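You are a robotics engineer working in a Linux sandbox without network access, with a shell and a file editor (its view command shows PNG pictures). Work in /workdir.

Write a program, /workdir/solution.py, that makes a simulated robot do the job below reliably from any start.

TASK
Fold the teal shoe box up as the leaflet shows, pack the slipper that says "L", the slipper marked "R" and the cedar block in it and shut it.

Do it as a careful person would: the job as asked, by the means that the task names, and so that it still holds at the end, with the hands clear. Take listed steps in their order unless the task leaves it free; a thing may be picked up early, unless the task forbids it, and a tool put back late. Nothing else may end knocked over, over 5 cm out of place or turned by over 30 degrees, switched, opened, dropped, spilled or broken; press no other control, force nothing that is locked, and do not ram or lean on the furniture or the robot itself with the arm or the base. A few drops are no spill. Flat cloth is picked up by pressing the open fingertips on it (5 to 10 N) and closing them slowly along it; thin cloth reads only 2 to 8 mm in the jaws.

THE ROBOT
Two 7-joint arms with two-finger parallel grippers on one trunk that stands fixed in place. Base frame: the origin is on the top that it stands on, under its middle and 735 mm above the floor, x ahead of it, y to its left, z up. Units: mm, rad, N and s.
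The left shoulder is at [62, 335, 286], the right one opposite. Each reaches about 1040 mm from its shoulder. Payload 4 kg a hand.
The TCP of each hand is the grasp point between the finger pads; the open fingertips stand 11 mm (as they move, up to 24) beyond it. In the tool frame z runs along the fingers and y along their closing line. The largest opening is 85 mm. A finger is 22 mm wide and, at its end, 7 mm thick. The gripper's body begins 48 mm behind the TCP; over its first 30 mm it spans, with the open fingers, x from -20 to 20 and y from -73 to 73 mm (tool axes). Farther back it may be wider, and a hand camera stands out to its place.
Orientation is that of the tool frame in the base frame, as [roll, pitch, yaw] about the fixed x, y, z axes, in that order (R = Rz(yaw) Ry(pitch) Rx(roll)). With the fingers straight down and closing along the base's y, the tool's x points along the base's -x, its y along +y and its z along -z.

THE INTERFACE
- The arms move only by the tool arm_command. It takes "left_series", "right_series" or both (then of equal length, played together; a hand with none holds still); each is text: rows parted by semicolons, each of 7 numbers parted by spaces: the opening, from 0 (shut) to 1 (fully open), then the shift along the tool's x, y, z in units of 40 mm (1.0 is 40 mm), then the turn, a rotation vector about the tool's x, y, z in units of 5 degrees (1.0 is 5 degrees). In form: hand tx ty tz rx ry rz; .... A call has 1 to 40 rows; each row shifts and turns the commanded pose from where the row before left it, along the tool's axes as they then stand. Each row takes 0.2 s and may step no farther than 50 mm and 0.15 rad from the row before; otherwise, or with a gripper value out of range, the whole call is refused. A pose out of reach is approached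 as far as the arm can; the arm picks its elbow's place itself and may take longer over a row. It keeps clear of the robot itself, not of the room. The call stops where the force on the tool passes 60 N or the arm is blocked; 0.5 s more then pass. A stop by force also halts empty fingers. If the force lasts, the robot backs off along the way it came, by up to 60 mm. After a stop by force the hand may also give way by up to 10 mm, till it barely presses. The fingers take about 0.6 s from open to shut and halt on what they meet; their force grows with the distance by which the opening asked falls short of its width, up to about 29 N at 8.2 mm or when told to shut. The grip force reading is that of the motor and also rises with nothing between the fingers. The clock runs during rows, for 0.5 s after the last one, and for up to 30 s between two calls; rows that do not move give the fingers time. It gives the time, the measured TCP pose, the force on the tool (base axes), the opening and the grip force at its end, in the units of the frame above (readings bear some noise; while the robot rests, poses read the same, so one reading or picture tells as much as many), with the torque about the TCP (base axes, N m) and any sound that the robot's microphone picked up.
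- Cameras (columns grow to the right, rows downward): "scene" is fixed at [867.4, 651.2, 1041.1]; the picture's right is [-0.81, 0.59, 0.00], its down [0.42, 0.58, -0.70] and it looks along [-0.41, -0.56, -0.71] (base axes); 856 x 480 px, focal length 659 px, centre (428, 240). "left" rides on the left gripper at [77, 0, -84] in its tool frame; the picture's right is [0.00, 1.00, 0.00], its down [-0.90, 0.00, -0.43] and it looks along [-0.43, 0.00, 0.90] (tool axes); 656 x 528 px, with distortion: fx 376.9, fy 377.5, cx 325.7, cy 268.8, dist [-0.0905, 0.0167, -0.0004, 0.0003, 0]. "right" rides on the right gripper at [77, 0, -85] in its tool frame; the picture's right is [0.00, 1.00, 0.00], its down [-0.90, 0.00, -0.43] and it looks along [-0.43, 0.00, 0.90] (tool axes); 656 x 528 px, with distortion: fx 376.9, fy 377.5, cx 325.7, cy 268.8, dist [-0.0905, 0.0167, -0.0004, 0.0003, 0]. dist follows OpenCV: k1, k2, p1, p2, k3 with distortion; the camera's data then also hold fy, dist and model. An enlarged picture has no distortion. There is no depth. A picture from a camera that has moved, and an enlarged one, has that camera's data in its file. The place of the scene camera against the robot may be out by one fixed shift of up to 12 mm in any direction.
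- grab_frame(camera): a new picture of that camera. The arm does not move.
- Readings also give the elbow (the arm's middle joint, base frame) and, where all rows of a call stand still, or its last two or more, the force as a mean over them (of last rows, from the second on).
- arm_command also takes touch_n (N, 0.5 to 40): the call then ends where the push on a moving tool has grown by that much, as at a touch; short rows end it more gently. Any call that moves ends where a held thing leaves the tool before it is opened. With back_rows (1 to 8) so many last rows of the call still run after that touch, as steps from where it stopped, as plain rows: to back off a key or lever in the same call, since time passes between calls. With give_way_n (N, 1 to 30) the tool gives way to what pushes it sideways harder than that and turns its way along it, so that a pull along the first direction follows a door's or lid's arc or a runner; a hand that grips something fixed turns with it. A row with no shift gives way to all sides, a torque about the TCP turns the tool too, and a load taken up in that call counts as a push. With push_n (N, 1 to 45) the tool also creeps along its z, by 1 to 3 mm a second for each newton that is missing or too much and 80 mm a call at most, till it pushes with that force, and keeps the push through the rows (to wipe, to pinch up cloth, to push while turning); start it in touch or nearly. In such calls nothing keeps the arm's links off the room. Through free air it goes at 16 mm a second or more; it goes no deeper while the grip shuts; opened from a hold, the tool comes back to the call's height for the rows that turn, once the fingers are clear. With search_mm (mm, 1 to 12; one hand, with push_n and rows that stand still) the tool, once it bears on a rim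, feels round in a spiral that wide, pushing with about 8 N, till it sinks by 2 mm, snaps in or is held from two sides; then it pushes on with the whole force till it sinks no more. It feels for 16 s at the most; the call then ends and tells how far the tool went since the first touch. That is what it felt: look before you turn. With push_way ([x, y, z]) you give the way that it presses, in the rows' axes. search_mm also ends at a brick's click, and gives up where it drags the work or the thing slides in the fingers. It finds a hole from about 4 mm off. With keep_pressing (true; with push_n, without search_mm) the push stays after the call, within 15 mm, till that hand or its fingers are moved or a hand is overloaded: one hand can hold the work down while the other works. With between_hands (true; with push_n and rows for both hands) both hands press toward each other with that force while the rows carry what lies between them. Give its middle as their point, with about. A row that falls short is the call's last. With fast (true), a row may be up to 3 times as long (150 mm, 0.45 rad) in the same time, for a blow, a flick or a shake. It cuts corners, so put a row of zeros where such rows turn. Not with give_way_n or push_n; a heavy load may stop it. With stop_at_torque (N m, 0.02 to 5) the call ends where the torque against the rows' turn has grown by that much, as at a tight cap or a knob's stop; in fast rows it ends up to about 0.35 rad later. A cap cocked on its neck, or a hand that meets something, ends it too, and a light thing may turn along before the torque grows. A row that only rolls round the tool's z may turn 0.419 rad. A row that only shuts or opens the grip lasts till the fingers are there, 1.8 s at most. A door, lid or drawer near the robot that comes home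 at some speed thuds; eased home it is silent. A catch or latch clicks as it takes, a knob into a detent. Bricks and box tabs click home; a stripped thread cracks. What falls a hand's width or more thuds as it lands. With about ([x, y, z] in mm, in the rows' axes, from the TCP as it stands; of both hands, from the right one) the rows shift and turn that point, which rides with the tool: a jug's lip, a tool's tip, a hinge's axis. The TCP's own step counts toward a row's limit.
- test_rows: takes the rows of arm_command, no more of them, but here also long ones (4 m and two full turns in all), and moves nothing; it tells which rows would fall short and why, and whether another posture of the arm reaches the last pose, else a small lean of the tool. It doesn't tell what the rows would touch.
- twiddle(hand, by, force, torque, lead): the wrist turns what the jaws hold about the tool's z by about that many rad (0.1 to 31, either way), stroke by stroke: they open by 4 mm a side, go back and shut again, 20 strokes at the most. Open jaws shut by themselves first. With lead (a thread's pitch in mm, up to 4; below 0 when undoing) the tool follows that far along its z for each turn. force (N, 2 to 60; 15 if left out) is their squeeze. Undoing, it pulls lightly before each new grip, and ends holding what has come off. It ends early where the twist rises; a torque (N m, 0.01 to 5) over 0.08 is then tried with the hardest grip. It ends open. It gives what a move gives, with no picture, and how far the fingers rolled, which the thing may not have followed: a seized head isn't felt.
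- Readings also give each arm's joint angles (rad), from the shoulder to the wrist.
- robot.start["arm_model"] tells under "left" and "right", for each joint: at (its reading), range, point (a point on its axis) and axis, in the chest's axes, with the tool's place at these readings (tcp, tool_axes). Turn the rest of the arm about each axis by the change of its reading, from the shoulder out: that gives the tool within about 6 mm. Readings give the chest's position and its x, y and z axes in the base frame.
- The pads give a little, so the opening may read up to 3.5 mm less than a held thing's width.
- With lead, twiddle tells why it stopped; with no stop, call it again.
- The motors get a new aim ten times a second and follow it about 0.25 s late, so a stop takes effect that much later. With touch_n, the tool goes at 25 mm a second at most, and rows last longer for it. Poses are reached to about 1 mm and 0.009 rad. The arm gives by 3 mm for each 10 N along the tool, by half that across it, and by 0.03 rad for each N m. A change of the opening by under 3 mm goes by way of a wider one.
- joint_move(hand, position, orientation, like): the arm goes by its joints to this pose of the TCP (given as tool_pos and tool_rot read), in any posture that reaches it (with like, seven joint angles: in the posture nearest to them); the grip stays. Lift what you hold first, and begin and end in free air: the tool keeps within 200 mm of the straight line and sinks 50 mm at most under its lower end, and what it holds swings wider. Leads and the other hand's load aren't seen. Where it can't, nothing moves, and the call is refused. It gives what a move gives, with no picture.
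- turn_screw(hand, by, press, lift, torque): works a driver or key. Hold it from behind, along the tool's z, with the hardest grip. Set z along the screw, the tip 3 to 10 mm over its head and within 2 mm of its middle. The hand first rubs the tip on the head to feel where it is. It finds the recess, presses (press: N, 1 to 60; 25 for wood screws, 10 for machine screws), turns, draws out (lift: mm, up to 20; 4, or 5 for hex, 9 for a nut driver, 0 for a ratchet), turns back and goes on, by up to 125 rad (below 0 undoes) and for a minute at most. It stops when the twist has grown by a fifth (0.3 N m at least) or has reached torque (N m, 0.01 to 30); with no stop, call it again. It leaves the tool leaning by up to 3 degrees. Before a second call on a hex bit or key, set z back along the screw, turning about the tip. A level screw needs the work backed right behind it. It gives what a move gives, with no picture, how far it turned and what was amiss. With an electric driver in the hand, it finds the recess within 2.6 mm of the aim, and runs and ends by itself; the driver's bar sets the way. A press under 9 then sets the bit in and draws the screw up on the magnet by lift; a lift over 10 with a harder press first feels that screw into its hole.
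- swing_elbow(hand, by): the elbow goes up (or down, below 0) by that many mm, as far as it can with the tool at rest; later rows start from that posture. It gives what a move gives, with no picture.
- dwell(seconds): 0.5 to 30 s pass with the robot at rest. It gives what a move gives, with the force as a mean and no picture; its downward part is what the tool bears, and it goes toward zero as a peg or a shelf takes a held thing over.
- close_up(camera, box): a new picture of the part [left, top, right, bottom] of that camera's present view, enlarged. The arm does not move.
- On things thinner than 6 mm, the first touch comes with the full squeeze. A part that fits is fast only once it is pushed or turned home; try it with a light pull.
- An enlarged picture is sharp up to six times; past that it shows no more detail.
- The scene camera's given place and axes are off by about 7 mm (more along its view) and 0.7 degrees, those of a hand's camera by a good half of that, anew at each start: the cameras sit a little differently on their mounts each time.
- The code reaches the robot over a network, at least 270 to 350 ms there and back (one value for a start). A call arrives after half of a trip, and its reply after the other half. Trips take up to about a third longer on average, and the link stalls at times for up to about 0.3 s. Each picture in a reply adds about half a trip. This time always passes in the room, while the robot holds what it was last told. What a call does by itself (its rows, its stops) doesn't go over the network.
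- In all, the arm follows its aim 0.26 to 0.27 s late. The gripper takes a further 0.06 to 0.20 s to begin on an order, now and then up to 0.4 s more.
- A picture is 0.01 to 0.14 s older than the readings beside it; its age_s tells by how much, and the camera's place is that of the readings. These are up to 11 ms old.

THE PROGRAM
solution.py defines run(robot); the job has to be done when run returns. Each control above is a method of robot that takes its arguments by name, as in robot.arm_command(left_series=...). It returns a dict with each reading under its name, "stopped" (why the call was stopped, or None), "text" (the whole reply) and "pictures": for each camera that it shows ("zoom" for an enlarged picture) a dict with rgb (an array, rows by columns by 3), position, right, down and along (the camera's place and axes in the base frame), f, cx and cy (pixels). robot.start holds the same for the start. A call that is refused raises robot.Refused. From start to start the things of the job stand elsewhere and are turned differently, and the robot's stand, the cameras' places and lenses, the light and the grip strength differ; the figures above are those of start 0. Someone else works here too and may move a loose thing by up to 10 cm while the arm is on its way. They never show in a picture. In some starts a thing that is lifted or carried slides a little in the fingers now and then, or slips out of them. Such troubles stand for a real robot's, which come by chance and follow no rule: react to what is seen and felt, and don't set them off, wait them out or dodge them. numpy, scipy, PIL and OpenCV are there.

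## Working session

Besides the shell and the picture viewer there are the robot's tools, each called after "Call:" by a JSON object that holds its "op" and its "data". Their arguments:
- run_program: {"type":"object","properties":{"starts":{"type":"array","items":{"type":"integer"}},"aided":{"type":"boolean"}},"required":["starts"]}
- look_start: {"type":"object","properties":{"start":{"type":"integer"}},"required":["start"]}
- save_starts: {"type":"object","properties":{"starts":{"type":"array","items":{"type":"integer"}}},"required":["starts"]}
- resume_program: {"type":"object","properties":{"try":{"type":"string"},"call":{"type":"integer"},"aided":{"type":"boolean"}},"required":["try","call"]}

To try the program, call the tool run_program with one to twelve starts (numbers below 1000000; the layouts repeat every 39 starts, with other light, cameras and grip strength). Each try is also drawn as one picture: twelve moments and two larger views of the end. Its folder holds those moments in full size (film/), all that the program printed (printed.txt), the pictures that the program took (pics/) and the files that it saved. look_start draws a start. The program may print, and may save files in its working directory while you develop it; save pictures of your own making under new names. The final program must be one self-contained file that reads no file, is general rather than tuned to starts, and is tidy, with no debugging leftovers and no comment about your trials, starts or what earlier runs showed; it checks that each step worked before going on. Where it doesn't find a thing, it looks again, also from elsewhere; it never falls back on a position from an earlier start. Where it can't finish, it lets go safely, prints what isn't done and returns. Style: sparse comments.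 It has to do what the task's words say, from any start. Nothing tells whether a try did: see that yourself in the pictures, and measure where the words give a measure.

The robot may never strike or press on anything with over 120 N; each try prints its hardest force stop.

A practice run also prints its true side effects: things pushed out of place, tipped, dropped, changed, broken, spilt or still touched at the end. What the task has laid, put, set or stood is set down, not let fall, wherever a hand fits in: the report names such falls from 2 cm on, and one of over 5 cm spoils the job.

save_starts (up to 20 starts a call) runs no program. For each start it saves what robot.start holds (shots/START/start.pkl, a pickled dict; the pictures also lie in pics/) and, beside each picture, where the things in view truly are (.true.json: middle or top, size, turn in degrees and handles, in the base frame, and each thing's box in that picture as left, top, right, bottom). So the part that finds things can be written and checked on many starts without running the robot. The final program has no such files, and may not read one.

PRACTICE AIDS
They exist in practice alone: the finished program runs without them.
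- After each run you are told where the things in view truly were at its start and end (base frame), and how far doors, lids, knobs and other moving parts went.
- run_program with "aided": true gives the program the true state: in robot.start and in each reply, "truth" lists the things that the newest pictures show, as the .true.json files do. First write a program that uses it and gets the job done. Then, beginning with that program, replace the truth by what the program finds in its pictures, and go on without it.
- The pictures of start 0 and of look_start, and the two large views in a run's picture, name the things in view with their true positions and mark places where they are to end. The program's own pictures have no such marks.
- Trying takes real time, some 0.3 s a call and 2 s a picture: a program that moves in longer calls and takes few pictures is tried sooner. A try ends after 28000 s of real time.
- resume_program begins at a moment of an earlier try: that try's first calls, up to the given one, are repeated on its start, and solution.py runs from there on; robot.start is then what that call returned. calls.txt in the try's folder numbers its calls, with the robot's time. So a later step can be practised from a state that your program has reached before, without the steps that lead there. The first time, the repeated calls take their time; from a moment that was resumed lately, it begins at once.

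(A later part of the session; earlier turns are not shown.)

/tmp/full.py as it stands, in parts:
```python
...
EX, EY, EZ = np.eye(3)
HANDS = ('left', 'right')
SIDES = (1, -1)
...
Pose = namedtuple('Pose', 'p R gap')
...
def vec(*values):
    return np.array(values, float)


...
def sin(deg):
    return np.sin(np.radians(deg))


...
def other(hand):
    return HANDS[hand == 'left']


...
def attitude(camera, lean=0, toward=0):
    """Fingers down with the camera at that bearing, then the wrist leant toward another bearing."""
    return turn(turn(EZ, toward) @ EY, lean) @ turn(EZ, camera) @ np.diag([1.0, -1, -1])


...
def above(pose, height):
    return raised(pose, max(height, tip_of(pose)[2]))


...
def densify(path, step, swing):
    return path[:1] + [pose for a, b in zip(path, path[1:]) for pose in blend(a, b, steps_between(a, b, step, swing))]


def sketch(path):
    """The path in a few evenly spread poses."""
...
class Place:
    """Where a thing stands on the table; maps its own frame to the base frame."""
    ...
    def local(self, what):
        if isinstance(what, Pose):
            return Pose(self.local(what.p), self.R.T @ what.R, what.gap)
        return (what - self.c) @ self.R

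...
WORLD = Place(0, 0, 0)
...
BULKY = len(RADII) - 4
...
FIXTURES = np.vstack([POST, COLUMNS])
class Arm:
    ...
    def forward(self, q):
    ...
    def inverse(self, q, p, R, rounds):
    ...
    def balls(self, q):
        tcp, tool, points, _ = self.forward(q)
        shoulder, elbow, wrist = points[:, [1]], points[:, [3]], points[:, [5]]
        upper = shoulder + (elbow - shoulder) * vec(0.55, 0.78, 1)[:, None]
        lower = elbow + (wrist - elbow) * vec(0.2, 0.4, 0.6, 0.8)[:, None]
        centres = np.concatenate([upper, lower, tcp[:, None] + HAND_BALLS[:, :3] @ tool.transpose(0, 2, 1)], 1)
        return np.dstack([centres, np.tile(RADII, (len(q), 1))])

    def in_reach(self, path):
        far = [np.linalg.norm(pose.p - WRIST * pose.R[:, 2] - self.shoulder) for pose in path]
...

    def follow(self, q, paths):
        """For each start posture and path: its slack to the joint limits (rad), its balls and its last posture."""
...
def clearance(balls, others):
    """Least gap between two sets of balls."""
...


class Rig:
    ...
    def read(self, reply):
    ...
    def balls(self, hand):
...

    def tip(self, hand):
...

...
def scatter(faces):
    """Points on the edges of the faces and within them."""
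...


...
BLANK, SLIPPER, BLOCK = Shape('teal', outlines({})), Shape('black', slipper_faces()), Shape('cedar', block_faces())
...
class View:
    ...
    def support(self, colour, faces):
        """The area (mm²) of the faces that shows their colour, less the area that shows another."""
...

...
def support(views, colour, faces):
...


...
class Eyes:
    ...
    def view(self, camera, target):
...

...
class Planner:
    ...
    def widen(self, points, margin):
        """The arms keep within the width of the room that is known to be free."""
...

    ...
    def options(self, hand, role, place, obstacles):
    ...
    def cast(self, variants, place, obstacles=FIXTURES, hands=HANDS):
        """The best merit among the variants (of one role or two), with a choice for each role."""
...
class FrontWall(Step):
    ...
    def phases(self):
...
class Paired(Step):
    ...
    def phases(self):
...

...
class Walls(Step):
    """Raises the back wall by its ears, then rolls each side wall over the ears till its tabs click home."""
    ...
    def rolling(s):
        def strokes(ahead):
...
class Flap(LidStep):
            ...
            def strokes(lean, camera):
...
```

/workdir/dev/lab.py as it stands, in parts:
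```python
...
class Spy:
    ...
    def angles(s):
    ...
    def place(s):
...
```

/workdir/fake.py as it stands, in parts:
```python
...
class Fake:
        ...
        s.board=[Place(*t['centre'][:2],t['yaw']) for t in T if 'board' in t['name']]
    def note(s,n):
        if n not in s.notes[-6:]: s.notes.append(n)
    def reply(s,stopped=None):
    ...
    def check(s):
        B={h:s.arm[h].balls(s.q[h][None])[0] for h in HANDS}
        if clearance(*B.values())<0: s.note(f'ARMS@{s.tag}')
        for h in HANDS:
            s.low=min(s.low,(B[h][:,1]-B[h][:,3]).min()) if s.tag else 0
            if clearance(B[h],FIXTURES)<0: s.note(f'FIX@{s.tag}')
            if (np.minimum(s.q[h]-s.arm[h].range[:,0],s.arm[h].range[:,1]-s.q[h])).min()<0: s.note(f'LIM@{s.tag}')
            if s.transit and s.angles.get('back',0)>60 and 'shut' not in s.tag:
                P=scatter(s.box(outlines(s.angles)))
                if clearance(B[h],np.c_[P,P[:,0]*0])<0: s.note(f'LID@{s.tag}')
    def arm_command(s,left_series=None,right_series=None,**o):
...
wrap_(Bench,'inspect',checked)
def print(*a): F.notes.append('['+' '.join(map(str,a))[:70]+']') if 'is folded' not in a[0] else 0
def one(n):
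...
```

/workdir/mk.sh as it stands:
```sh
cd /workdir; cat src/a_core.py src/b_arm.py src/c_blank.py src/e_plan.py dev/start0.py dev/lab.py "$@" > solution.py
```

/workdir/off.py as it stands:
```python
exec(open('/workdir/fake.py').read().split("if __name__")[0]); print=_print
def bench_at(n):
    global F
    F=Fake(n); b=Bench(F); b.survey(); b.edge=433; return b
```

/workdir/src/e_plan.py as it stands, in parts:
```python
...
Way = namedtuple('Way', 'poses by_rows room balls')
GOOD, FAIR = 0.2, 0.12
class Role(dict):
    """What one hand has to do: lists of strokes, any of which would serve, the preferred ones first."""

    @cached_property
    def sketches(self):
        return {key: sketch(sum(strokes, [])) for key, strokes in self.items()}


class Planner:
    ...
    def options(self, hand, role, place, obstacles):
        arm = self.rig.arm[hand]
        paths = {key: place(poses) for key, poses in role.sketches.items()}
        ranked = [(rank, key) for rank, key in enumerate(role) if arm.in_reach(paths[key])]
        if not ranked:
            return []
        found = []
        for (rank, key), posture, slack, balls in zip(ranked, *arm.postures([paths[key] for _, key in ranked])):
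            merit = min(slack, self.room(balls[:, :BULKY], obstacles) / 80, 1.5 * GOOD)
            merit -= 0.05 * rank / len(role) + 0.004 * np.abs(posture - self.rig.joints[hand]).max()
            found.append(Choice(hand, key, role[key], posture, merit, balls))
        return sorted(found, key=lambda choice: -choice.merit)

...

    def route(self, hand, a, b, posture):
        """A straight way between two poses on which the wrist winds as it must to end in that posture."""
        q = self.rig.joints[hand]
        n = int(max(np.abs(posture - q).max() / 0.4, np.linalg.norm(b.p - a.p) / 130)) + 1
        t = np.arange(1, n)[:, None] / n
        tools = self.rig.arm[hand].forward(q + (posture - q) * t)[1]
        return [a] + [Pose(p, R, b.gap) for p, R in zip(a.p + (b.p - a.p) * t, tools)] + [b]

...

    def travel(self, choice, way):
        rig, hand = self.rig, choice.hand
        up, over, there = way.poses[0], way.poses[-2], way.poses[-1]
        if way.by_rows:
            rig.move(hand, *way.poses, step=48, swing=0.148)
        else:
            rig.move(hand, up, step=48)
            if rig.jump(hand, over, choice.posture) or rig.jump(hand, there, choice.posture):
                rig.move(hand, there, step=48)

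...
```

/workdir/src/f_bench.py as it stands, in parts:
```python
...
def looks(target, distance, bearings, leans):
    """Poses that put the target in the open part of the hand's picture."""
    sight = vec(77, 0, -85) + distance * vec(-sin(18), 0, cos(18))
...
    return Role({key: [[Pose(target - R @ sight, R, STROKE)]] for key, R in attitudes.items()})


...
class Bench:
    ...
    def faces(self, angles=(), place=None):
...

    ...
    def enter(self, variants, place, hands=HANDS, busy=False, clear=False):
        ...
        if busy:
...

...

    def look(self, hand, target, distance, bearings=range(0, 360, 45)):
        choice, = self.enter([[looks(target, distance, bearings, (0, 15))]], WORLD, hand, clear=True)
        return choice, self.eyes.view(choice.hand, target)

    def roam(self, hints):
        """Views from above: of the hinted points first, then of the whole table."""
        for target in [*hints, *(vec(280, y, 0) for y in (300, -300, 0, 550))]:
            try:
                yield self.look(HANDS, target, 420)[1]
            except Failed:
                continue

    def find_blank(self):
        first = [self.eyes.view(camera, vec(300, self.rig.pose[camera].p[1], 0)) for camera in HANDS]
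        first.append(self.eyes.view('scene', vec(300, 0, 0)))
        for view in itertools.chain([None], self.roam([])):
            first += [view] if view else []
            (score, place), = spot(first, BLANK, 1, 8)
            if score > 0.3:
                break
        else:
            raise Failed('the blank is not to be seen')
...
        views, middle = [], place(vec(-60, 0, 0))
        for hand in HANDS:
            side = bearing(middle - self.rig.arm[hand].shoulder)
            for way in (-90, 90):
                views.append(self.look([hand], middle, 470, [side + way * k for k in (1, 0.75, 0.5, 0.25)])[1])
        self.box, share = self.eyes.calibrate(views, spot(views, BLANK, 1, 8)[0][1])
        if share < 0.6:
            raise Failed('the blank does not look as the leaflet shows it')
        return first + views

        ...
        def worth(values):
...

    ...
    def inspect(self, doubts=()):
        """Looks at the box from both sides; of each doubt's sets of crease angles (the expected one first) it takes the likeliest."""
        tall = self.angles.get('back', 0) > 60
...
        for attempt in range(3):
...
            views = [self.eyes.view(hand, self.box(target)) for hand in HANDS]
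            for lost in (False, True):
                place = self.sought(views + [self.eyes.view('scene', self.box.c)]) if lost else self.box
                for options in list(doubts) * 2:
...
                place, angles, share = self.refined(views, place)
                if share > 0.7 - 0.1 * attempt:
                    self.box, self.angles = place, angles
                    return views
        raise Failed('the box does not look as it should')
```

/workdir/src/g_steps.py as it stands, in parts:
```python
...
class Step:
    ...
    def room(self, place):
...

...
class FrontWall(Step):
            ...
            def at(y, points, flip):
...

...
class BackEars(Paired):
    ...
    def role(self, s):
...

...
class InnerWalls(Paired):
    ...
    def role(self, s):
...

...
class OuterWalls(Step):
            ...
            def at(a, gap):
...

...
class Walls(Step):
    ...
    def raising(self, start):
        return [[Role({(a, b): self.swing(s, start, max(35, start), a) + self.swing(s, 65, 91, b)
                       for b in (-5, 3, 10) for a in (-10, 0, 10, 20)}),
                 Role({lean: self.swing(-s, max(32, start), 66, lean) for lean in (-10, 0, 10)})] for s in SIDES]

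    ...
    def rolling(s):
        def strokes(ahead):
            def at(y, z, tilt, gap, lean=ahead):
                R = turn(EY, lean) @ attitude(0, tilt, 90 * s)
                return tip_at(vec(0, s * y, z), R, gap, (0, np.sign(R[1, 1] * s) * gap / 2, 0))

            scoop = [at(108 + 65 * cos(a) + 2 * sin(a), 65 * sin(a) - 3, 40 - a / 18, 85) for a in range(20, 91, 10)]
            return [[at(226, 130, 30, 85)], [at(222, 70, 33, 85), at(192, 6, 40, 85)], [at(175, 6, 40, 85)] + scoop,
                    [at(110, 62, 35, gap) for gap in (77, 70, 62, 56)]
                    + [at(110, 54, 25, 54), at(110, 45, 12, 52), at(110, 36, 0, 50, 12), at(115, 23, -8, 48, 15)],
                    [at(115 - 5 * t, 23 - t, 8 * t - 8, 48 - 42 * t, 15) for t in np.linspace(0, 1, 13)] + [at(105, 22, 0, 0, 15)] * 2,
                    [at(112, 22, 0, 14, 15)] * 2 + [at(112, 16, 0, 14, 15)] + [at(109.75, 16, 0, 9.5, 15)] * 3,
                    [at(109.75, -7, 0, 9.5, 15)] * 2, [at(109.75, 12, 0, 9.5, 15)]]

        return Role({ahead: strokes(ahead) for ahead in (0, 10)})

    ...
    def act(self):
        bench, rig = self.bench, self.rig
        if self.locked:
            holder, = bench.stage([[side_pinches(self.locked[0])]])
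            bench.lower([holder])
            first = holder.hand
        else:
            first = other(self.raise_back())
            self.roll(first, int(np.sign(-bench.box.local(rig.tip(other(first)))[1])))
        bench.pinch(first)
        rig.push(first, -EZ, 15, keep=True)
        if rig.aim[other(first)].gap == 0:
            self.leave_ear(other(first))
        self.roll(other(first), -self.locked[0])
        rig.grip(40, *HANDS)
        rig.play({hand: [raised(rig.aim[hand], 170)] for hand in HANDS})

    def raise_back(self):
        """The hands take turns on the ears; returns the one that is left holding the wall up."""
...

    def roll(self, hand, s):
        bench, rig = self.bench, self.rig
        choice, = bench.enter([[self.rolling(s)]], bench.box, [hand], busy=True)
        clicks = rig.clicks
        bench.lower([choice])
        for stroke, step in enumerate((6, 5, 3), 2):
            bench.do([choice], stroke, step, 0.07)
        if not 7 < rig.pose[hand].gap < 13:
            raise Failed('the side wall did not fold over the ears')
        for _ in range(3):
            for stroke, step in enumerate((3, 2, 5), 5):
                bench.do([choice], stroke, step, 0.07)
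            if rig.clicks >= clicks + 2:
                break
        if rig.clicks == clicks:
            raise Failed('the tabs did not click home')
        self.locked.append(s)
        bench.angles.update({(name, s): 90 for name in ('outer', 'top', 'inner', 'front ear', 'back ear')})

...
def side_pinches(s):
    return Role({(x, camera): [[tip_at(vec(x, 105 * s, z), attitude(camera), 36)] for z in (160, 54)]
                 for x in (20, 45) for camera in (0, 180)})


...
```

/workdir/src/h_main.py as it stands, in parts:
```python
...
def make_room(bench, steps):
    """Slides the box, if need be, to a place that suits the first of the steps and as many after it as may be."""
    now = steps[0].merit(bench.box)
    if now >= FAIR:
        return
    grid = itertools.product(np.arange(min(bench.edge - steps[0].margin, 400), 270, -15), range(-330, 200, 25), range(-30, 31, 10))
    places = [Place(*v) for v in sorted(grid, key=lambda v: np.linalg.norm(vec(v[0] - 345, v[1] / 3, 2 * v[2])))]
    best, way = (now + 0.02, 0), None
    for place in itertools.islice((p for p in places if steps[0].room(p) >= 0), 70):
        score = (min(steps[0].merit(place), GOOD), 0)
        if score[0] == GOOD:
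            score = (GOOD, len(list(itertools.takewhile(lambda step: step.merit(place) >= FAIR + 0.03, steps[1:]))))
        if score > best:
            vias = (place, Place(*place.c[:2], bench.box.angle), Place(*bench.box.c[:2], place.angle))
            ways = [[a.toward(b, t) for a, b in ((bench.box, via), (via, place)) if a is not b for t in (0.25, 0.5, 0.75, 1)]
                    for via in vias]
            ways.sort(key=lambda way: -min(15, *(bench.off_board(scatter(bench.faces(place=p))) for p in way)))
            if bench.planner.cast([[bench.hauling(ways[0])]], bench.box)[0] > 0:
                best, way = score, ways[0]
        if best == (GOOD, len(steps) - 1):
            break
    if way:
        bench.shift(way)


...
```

```bash
cd /workdir && python3 - <<'E'
import re
s=open('src/g_steps.py').read()
s=s.replace("[[at(235, 130, 35, 85)], [at(245, 80, 38, 85), at(192, 6, 40, 85)]","[[at(226, 130, 30, 85)], [at(222, 70, 33, 85), at(192, 6, 40, 85)]")
open('src/g_steps.py','w').write(s)
s=open('src/f_bench.py').read()
s=s.replace("self.planner.widen(scatter(place(BLANK.faces)), 0)","self.planner.widen(place.c[None], 440)")
s=s.replace('''        target, distance, leans = (vec(-40, 0, 110), 430, (25, 15, 5)) if tall else (vec(0, 0, 20), 440, (12, 4))
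        for attempt in range(3):
            bearings = (70, 90, 50, 110, 30)[attempt:]
            self.enter([[looks(target, distance, [s * b for b in bearings], leans) for s in SIDES]], self.box, clear=True)
''','''        target, leans = (vec(-40, 0, 110), (25, 15, 5)) if tall else (vec(0, 0, 20), (12, 4))
        for attempt in range(3):
            bearings = ((65, 80, 50, 35, 100) if tall else (105, 90, 120, 45, 20))[attempt:]
            self.enter([[looks(target, 435, [s * b for b in bearings], leans) for s in SIDES]], self.box, clear=True)
''')
s=s.replace('''                    self.angles.update(max(options, key=lambda o: support(views, 'teal', self.faces(o, place))))
''','''                    worth = [support(views, 'teal', self.faces(option, place)) for option in options]
                    self.angles.update(options[0 if worth[0] > max(worth) - 150 else np.argmax(worth)])
''')
s=s.replace("of each doubt's sets of crease angles, the likeliest is taken.","of each doubt's sets of crease angles (the expected one first) it takes the likeliest.")
s=s.replace('''    attitudes = {(side, lean): attitude(side, lean, side) for lean in leans for side in bearings}''','''    attitudes = {(side, lean): attitude(side, lean, side) for side in bearings for lean in leans}''')
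open('src/f_bench.py','w').write(s)
exec(open('off.py').read())
W={0:-810,3:-810,7:-820,8:-675,9:-775,10:-740,11:-775,12:-810,13:-800,14:-690,15:-810,16:-850,18:-750,19:-710,20:-710,21:-725,27:-750,28:-775,29:-715,30:-775,31:-790,34:-825,35:-825,37:-810,1:-615,2:-465,5:-475,22:-465,25:-470,26:-470,33:-470,38:-540}
print({n:int(Fake(n).box.c[1]-w) for n,w in W.items()})
E
time python3 fake.py 14 2 0 17
```

```text
{0: 535, 3: 499, 7: 559, 8: 592, 9: 526, 10: 533, 11: 528, 12: 552, 13: 602, 14: 633, 15: 516, 16: 628, 18: 482, 19: 567, 20: 572, 21: 477, 27: 608, 28: 529, 29: 564, 30: 599, 31: 588, 34: 567, 35: 531, 37: 558, 1: 734, 2: 601, 5: 609, 22: 548, 25: 634, 26: 595, 33: 630, 38: 666}
14 (280,-57,13) err0.1 fw0.28 edge433 ->(348,-55,0) be0.27 fe0.26 fe0.26 iw0.30 ow0.30 bw0.26 sL0.29 sR0.28 cb0.29 tf0.23 sl0.15 | c201 p56 j2 562s cpu13 y-484
2 (270,136,-6) err0.2 fw0.28 edge433 ->(348,-5,0) be0.28 fe0.26 fe0.26 iw0.30 ow0.30 bw0.26 sL0.29 sR0.27 cb0.26 tf0.22 sl0.19 | c205 p56 j5 560s cpu12 y-447
0 (363,-275,8) [Stopped at: it is out of reach. Not done: front wall, back ears, front] | c4 p3 j0 6s cpu0 y0
17 (198,70,11) err0.1 fw0.27 edge355 ->(315,-5,0) be0.27 ->(315,-5,0) fe0.26 ->(315,-5,0) fe0.26 ->(315,120,-9) iw0.24 ->(300,45,0) ow0.23 bw0.17 [back and side walls: it is out of reach] bw0.17 [back and side walls: it is out of reach] bw0.17 [back and side walls: it is out of reach] bw0.17 [back and side walls: it is out of reach] [Stopped at: back and side walls. Not done: back and side walls, slippe] | c244 p63 j3 572s cpu40 y-436
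real	0m54.522s
user	1m4.516s
sys	0m0.802s
```

```bash
cd /workdir && python3 - <<'E'
s=open('src/h_main.py').read()
s=s.replace("steps[0].margin, 400), 270, -15)","steps[0].margin - 5, 400), 270, -15)").replace("steps[0].room(p) >= 0), 70)","steps[0].room(p) >= 4), 70)")
open('src/h_main.py','w').write(s)
s=open('src/f_bench.py').read()
s=s.replace("looks(target, distance, bearings, (0, 15))]], WORLD, hand, clear=True)","looks(target, distance, bearings, (0, 15, 30))]], WORLD, hands, clear=True)").replace("def look(self, hand, target","def look(self, hands, target")
s=s.replace("        return choice, self.eyes.view(choice.hand, target)","        return self.eyes.view(choice.hand, target)").replace("self.look(HANDS, target, 420)[1]","self.look(HANDS, target, 420)")
s=s.replace("for k in (1, 0.75, 0.5, 0.25)])[1])","for k in (1, 0.7, 1.3, 0.4, 1.6)]))")
open('src/f_bench.py','w').write(s)
s=open('fake.py').read()
s=s.replace("def print(*a): F.notes.append('['+' '.join(map(str,a))[:70]+']')","def print(*a): F.notes.append('['+' '.join(map(str,a))[:60]+' @'+','.join(f.name for f in traceback.extract_tb(sys.exc_info()[2])[1:])+']')")
open('fake.py','w').write(s)
E
time python3 fake.py 0 17
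```

```text
0 (363,-275,8) err0.1 fw0.28 edge433 be0.28 fe0.26 fe0.26 iw0.30 ow0.30 bw0.27 sL0.29 sR0.27 cb0.29 tf0.20 ->(328,-205,9) sl0.16 ARMS@shutting the lid | c203 p56 j3 563s cpu18 y-691
17 (198,70,11) ARMS@ FIX@ err0.2 fw0.27 FIX@front wall edge355 ->(310,95,0) be0.23 fe0.26 fe0.26 iw0.17 ow0.19 ->(305,70,0) bw0.26 [back and side walls: it is out of reach @g,act,roll,enter,g,enter] [Stopped at: the box does not look as it should. Not done: ba @carry_out,review,g,inspect] | c162 p49 j6 404s cpu17 y-439
real	0m20.001s
user	0m34.656s
sys	0m0.650s
```

```bash
cd /workdir && python3 - <<'E'
s=open('fake.py').read()
s=s.replace('''    def note(s,n):
        if n not in s.notes[-6:]: s.notes.append(n)''','''    def note(s,n,v=0):
        if v>-4 and v: return
        n+='/'+','.join(f.name for f in traceback.extract_stack() if f.filename=='/tmp/full.py' and f.name not in('run','carry_out','act','play','move','enter'))
        for i,o in enumerate(s.notes):
            if o.startswith(n+':'): s.notes[i]=n+':%d'%min(v,int(o.split(':')[-1])); return
        s.notes.append(n+':%d'%v)''')
s=s.replace("s.note(f'ARMS@{s.tag}')","s.note(f'ARMS@{s.tag}',clearance(*B.values()))").replace("s.note(f'FIX@{s.tag}')","s.note(f'FIX@{s.tag}',clearance(B[h],FIXTURES))").replace("s.note(f'LID@{s.tag}')","s.note(f'LID@{s.tag}',clearance(B[h],np.c_[P,P[:,0]*0]))")
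open('fake.py','w').write(s)
E
time python3 fake.py 0 17;  python3 - <<'E'
exec(open('/workdir/off.py').read())
b=bench_at(17); w=Walls(b); print(b.planner.span)
for p in [(305,70,0),(360,0,0)]:
    P=Place(*p); m,(a,c)=b.planner.cast(w.phases[0],P); s=int(np.sign(c.strokes[0][0].p[1])); print(m,a.hand,a.key,s)
    for o in b.planner.options(c.hand,w.rolling(s),P,FIXTURES): print(o.key,o.merit,clearance(o.balls,a.balls[-1]))
    print([(cs[0].hand,round(m,2)) for m,cs in (b.planner.cast(v,P) for v in w.phases[1:])])
E
```

```text
0 (363,-275,8) err0.1 fw0.28 edge433 be0.28 fe0.26 fe0.26 iw0.30 ow0.30 bw0.27 sL0.29 sR0.27 cb0.29 tf0.20 ->(328,-205,9) sl0.16 ARMS@shutting the lid/travel,jump:-10 ARMS@shutting the lid/travel:-18 | c203 p56 j3 563s cpu18 y-691
17 (198,70,11) ARMS@/survey,find_blank,look,travel,jump:-55 FIX@/survey,find_blank,look,travel,jump:-53 FIX@/survey,find_blank,look,travel:-60 err0.2 fw0.27 FIX@front wall/stage,travel,jump:-62 edge355 ->(310,95,0) be0.23 fe0.26 fe0.26 iw0.17 ow0.19 ->(305,70,0) bw0.26 [back and side walls: it is out of reach @g,act,roll,enter,g,enter] [Stopped at: the box does not look as it should. Not done: ba @carry_out,review,g,inspect] | c162 p49 j6 404s cpu16 y-439
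(np.float64(-440.0), np.float32(799.6698))
0.26285917586209073 right (-10, -5) 1
10 0.27187248237140216 40.45180670702737
0 0.1024872565228183 40.451806848531334
[('left', np.float64(0.27)), ('left', np.float64(0.25))]
0.29201110419627463 left (0, -5) -1
10 0.26584727423855065 40.45180686841044
0 -1.4382184047523656 40.45180689485983
[('left', np.float64(0.3)), ('right', np.float64(0.27))]
real	0m18.371s
user	0m33.775s
sys	0m0.616s
```

```bash
cd /workdir && python3 - <<'E'
s=open('src/e_plan.py').read()
s=s.replace('''the preferred ones first."""

''','''the preferred ones first."""

    def __init__(self, ways=(), hands=HANDS):
        super().__init__(ways)
        self.hands = hands

''')
s=s.replace("if arm.in_reach(paths[key])]","if hand in role.hands and arm.in_reach(paths[key])]")
i=s.index('    def route('); j=s.index('    def travel(')
s=s[:i]+'''    def route(self, hand, a, b, posture, bulge):
        """A way between two poses on which the wrist winds as it must to end in that posture."""
        q = self.rig.joints[hand]
        n = int(max(np.abs(posture - q).max() / 0.4, np.linalg.norm(b.p - a.p) / 130, np.linalg.norm(bulge) / 40)) + 1
        t = np.arange(1, n)[:, None] / n
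        tools = self.rig.arm[hand].forward(q + (posture - q) * t)[1]
        return [a] + [Pose(p, R, b.gap) for p, R in zip(a.p + (b.p - a.p) * t + bulge * sin(180 * t), tools)] + [b]

    def way(self, choice, place, obstacles, partner):
        """The lowest clear way to the choice's first pose, by rows if these leave the arm fit for its strokes."""
        hand, path = choice.hand, place(sketch(sum(choice.strokes, [])))
        arm, here, start = self.rig.arm[hand], self.rig.aim[hand], self.rig.joints[hand]
        around = np.vstack([obstacles, self.rig.balls(other(hand))])
        enough = min(20, self.room(self.rig.balls(hand), around), self.room(choice.balls[0], obstacles)) - 3
        ways, outward = [], EY * np.sign(arm.shoulder[1])
        for height, bulge in ((0, 0 * EX), (240, 0 * EX), (330, 0 * EX), (240, 110 * EX), (240, 90 * outward), (330, 180 * EX)):
            up, over = above(here, height), above(path[0], height)
            poses = self.route(hand, up, over, choice.posture, bulge) + path[:1]
            (slack,), (balls,), q = arm.follow(start[None], [densify([here] + poses, 45, 0.3)])
            (later,), (working,), _ = arm.follow(q, [path])
            merit = min(later, self.room(working[:, :BULKY], np.vstack([FIXTURES, partner])) / 80)
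            if slack > 0 and merit > min(FAIR, choice.merit - 0.05):
                ways.append(Way(poses, True, self.room(balls, around) - enough, balls))
                if ways[-1].room >= 0:
                    return ways[-1]
        for height in (330, 240):
            up, over = above(here, height), above(path[0], height)
            ends = arm.inverse(np.array([start, choice.posture]), np.array([up.p, over.p]), np.array([up.R, over.R]), 8)[0]
            balls = arm.balls(np.vstack([np.linspace(*ends, 14), choice.posture]))
            ways.append(Way([up, over, path[0]], False, min(0, self.room(balls, around) - enough) - 8, balls))
        return max(ways, key=lambda way: way.room)

'''+s[j:]
open('src/e_plan.py','w').write(s)
s=open('src/g_steps.py').read()
s=s.replace("return Role({ahead: strokes(ahead) for ahead in (0, 10)})","return Role({ahead: strokes(ahead) for ahead in (0, 10, 18)}, [HANDS[s < 0]])")
s=s.replace("for b in (-5, 3, 10) for a in (-10, 0, 10, 20)}),","for b in (-5, 3, 10) for a in (-10, 0, 10, 20)}, [HANDS[s < 0]]),")
s=s.replace('''            first = other(self.raise_back())
            self.roll(first, int(np.sign(-bench.box.local(rig.tip(other(first)))[1])))
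''','''            first = other(self.raise_back())
            self.roll(first)
''').replace("self.roll(other(first), -self.locked[0])","self.roll(other(first))").replace('''    def roll(self, hand, s):
        bench, rig = self.bench, self.rig
''','''    def roll(self, hand):
        bench, rig, s = self.bench, self.rig, SIDES[HANDS.index(hand)]
''').replace('''                 for x in (20, 45) for camera in (0, 180)})''','''                 for x in (20, 45) for camera in (0, 180)}, [HANDS[s < 0]])''')
open('src/g_steps.py','w').write(s)
s=open('src/f_bench.py').read()
s=s.replace("views, middle = [], place(vec(-60, 0, 0))","views, middle = [], np.maximum(place(vec(-50, 0, 0)), (240, -np.inf, 0))")
open('src/f_bench.py','w').write(s)
E
time python3 fake.py 0 17 1 3 4 5 6 7 8 9 10 11 12 13
```

```text
0 (363,-275,8) err0.1 fw0.28 edge433 be0.28 fe0.26 fe0.26 iw0.30 ow0.30 bw0.27 sL0.29 sR0.27 cb0.29 tf0.20 ->(328,-205,9) sl0.15 ARMS@shutting the lid/do:-30 ARMS@shutting the lid/:-47 ARMS@shutting the lid/push:-9 | c200 p56 j1 563s cpu15 y-691
17 (198,70,11) err0.3 fw0.26 edge355 ->(310,-5,0) be0.27 fe0.26 fe0.26 iw0.16 ow0.30 ->(305,-5,0) bw0.25 ->(300,-5,0) sL0.28 sR0.23 cb0.29 ->(295,-5,0) tf0.25 sl0.14 | c239 p65 j4 631s cpu31 y-439
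1 (216,119,32) err0.2 fw0.24 edge433 ->(343,-5,0) be0.28 fe0.26 fe0.26 iw0.30 ow0.30 bw0.27 sL0.29 sR0.28 cb0.29 tf0.23 sl0.20 | c202 p56 j1 573s cpu10 y-440
3 (355,-311,-1) err0.1 fw0.28 edge433 be0.27 fe0.17 fe0.21 iw0.30 ow0.30 bw0.20 sL0.29 sR0.27 cb0.25 tf0.22 ->(328,-80,9) sl0.11 | c192 p56 j0 543s cpu15 y-731
4 (256,116,19) err0.2 fw0.28 edge433 ->(343,-5,0) be0.29 fe0.26 fe0.26 iw0.30 ow0.30 bw0.27 sL0.28 sR0.29 cb0.27 tf0.23 sl0.20 | c205 p56 j2 583s cpu11 y-439
5 (336,134,29) err0.1 fw0.28 edge433 ->(343,-5,0) be0.28 fe0.26 fe0.26 iw0.30 ow0.30 bw0.27 sL0.29 sR0.29 cb0.28 tf0.23 sl0.20 | c201 p56 j1 562s cpu11 y-441
6 (340,126,1) err0.1 fw0.28 edge433 ->(343,-4,0) be0.28 fe0.26 fe0.26 iw0.30 ow0.30 bw0.27 sL0.29 sR0.14 cb0.29 tf0.22 sl0.20 | c202 p56 j1 566s cpu11 y-441
7 (371,-261,7) err0.1 fw0.28 edge433 be0.28 fe0.26 fe0.26 iw0.30 ow0.30 bw0.27 sL0.30 sR0.28 cb0.30 ARMS@cedar block/lower:-15 ARMS@cedar block/:-15 tf0.19 ->(328,-180,9) sl0.10 | c199 p56 j2 565s cpu18 y-678
8 (299,-83,-9) err0.0 fw0.28 edge433 ->(343,-30,0) be0.27 fe0.26 fe0.26 iw0.30 ow0.30 bw0.27 sL0.27 sR0.27 cb0.28 tf0.23 sl0.19 | c200 p56 j0 550s cpu11 y-514
9 (295,-249,29) err0.0 fw0.28 edge433 be0.26 fe0.26 ->(343,-180,-10) fe0.26 iw0.15 ow0.18 bw0.17 sL0.30 sR0.28 cb0.29 tf0.27 ->(343,-155,9) sl0.10 ARMS@shutting the lid/:-16 ARMS@shutting the lid/push:-16 ARMS@after shutting the lid/review,inspect,park,travel:-15 | c211 p59 j1 613s cpu19 y-603
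10 (273,-207,-19) err0.1 fw0.19 edge433 ->(358,-205,-10) be0.27 fe0.26 fe0.26 iw0.26 ow0.30 bw0.23 sL0.30 sR0.16 cb0.29 tf0.25 ->(343,-180,10) sl0.11 | c204 p59 j1 561s cpu20 y-628
11 (313,-247,-18) err0.1 fw0.28 edge433 ->(343,-130,0) be0.27 fe0.26 fe0.26 iw0.30 ow0.30 bw0.26 sL0.30 sR0.28 cb0.29 tf0.24 ->(343,-5,0) sl0.20 | c206 p59 j0 557s cpu12 y-550
12 (318,-258,9) err0.1 fw0.28 edge433 be0.27 fe0.26 fe0.26 iw0.30 ow0.30 bw0.20 sL0.30 sR0.15 cb0.29 tf0.25 ->(313,-55,10) sl0.14 | c203 p56 j1 563s cpu17 y-674
13 (281,-198,51) err0.1 fw0.27 edge433 ->(358,-205,0) be0.27 fe0.26 fe0.26 iw0.30 ow0.30 bw0.26 sL0.30 sR0.27 cb0.27 tf0.23 ->(343,-180,10) sl0.12 | c203 p59 j1 560s cpu18 y-625
real	1m54.436s
user	3m36.589s
sys	0m2.538s
```

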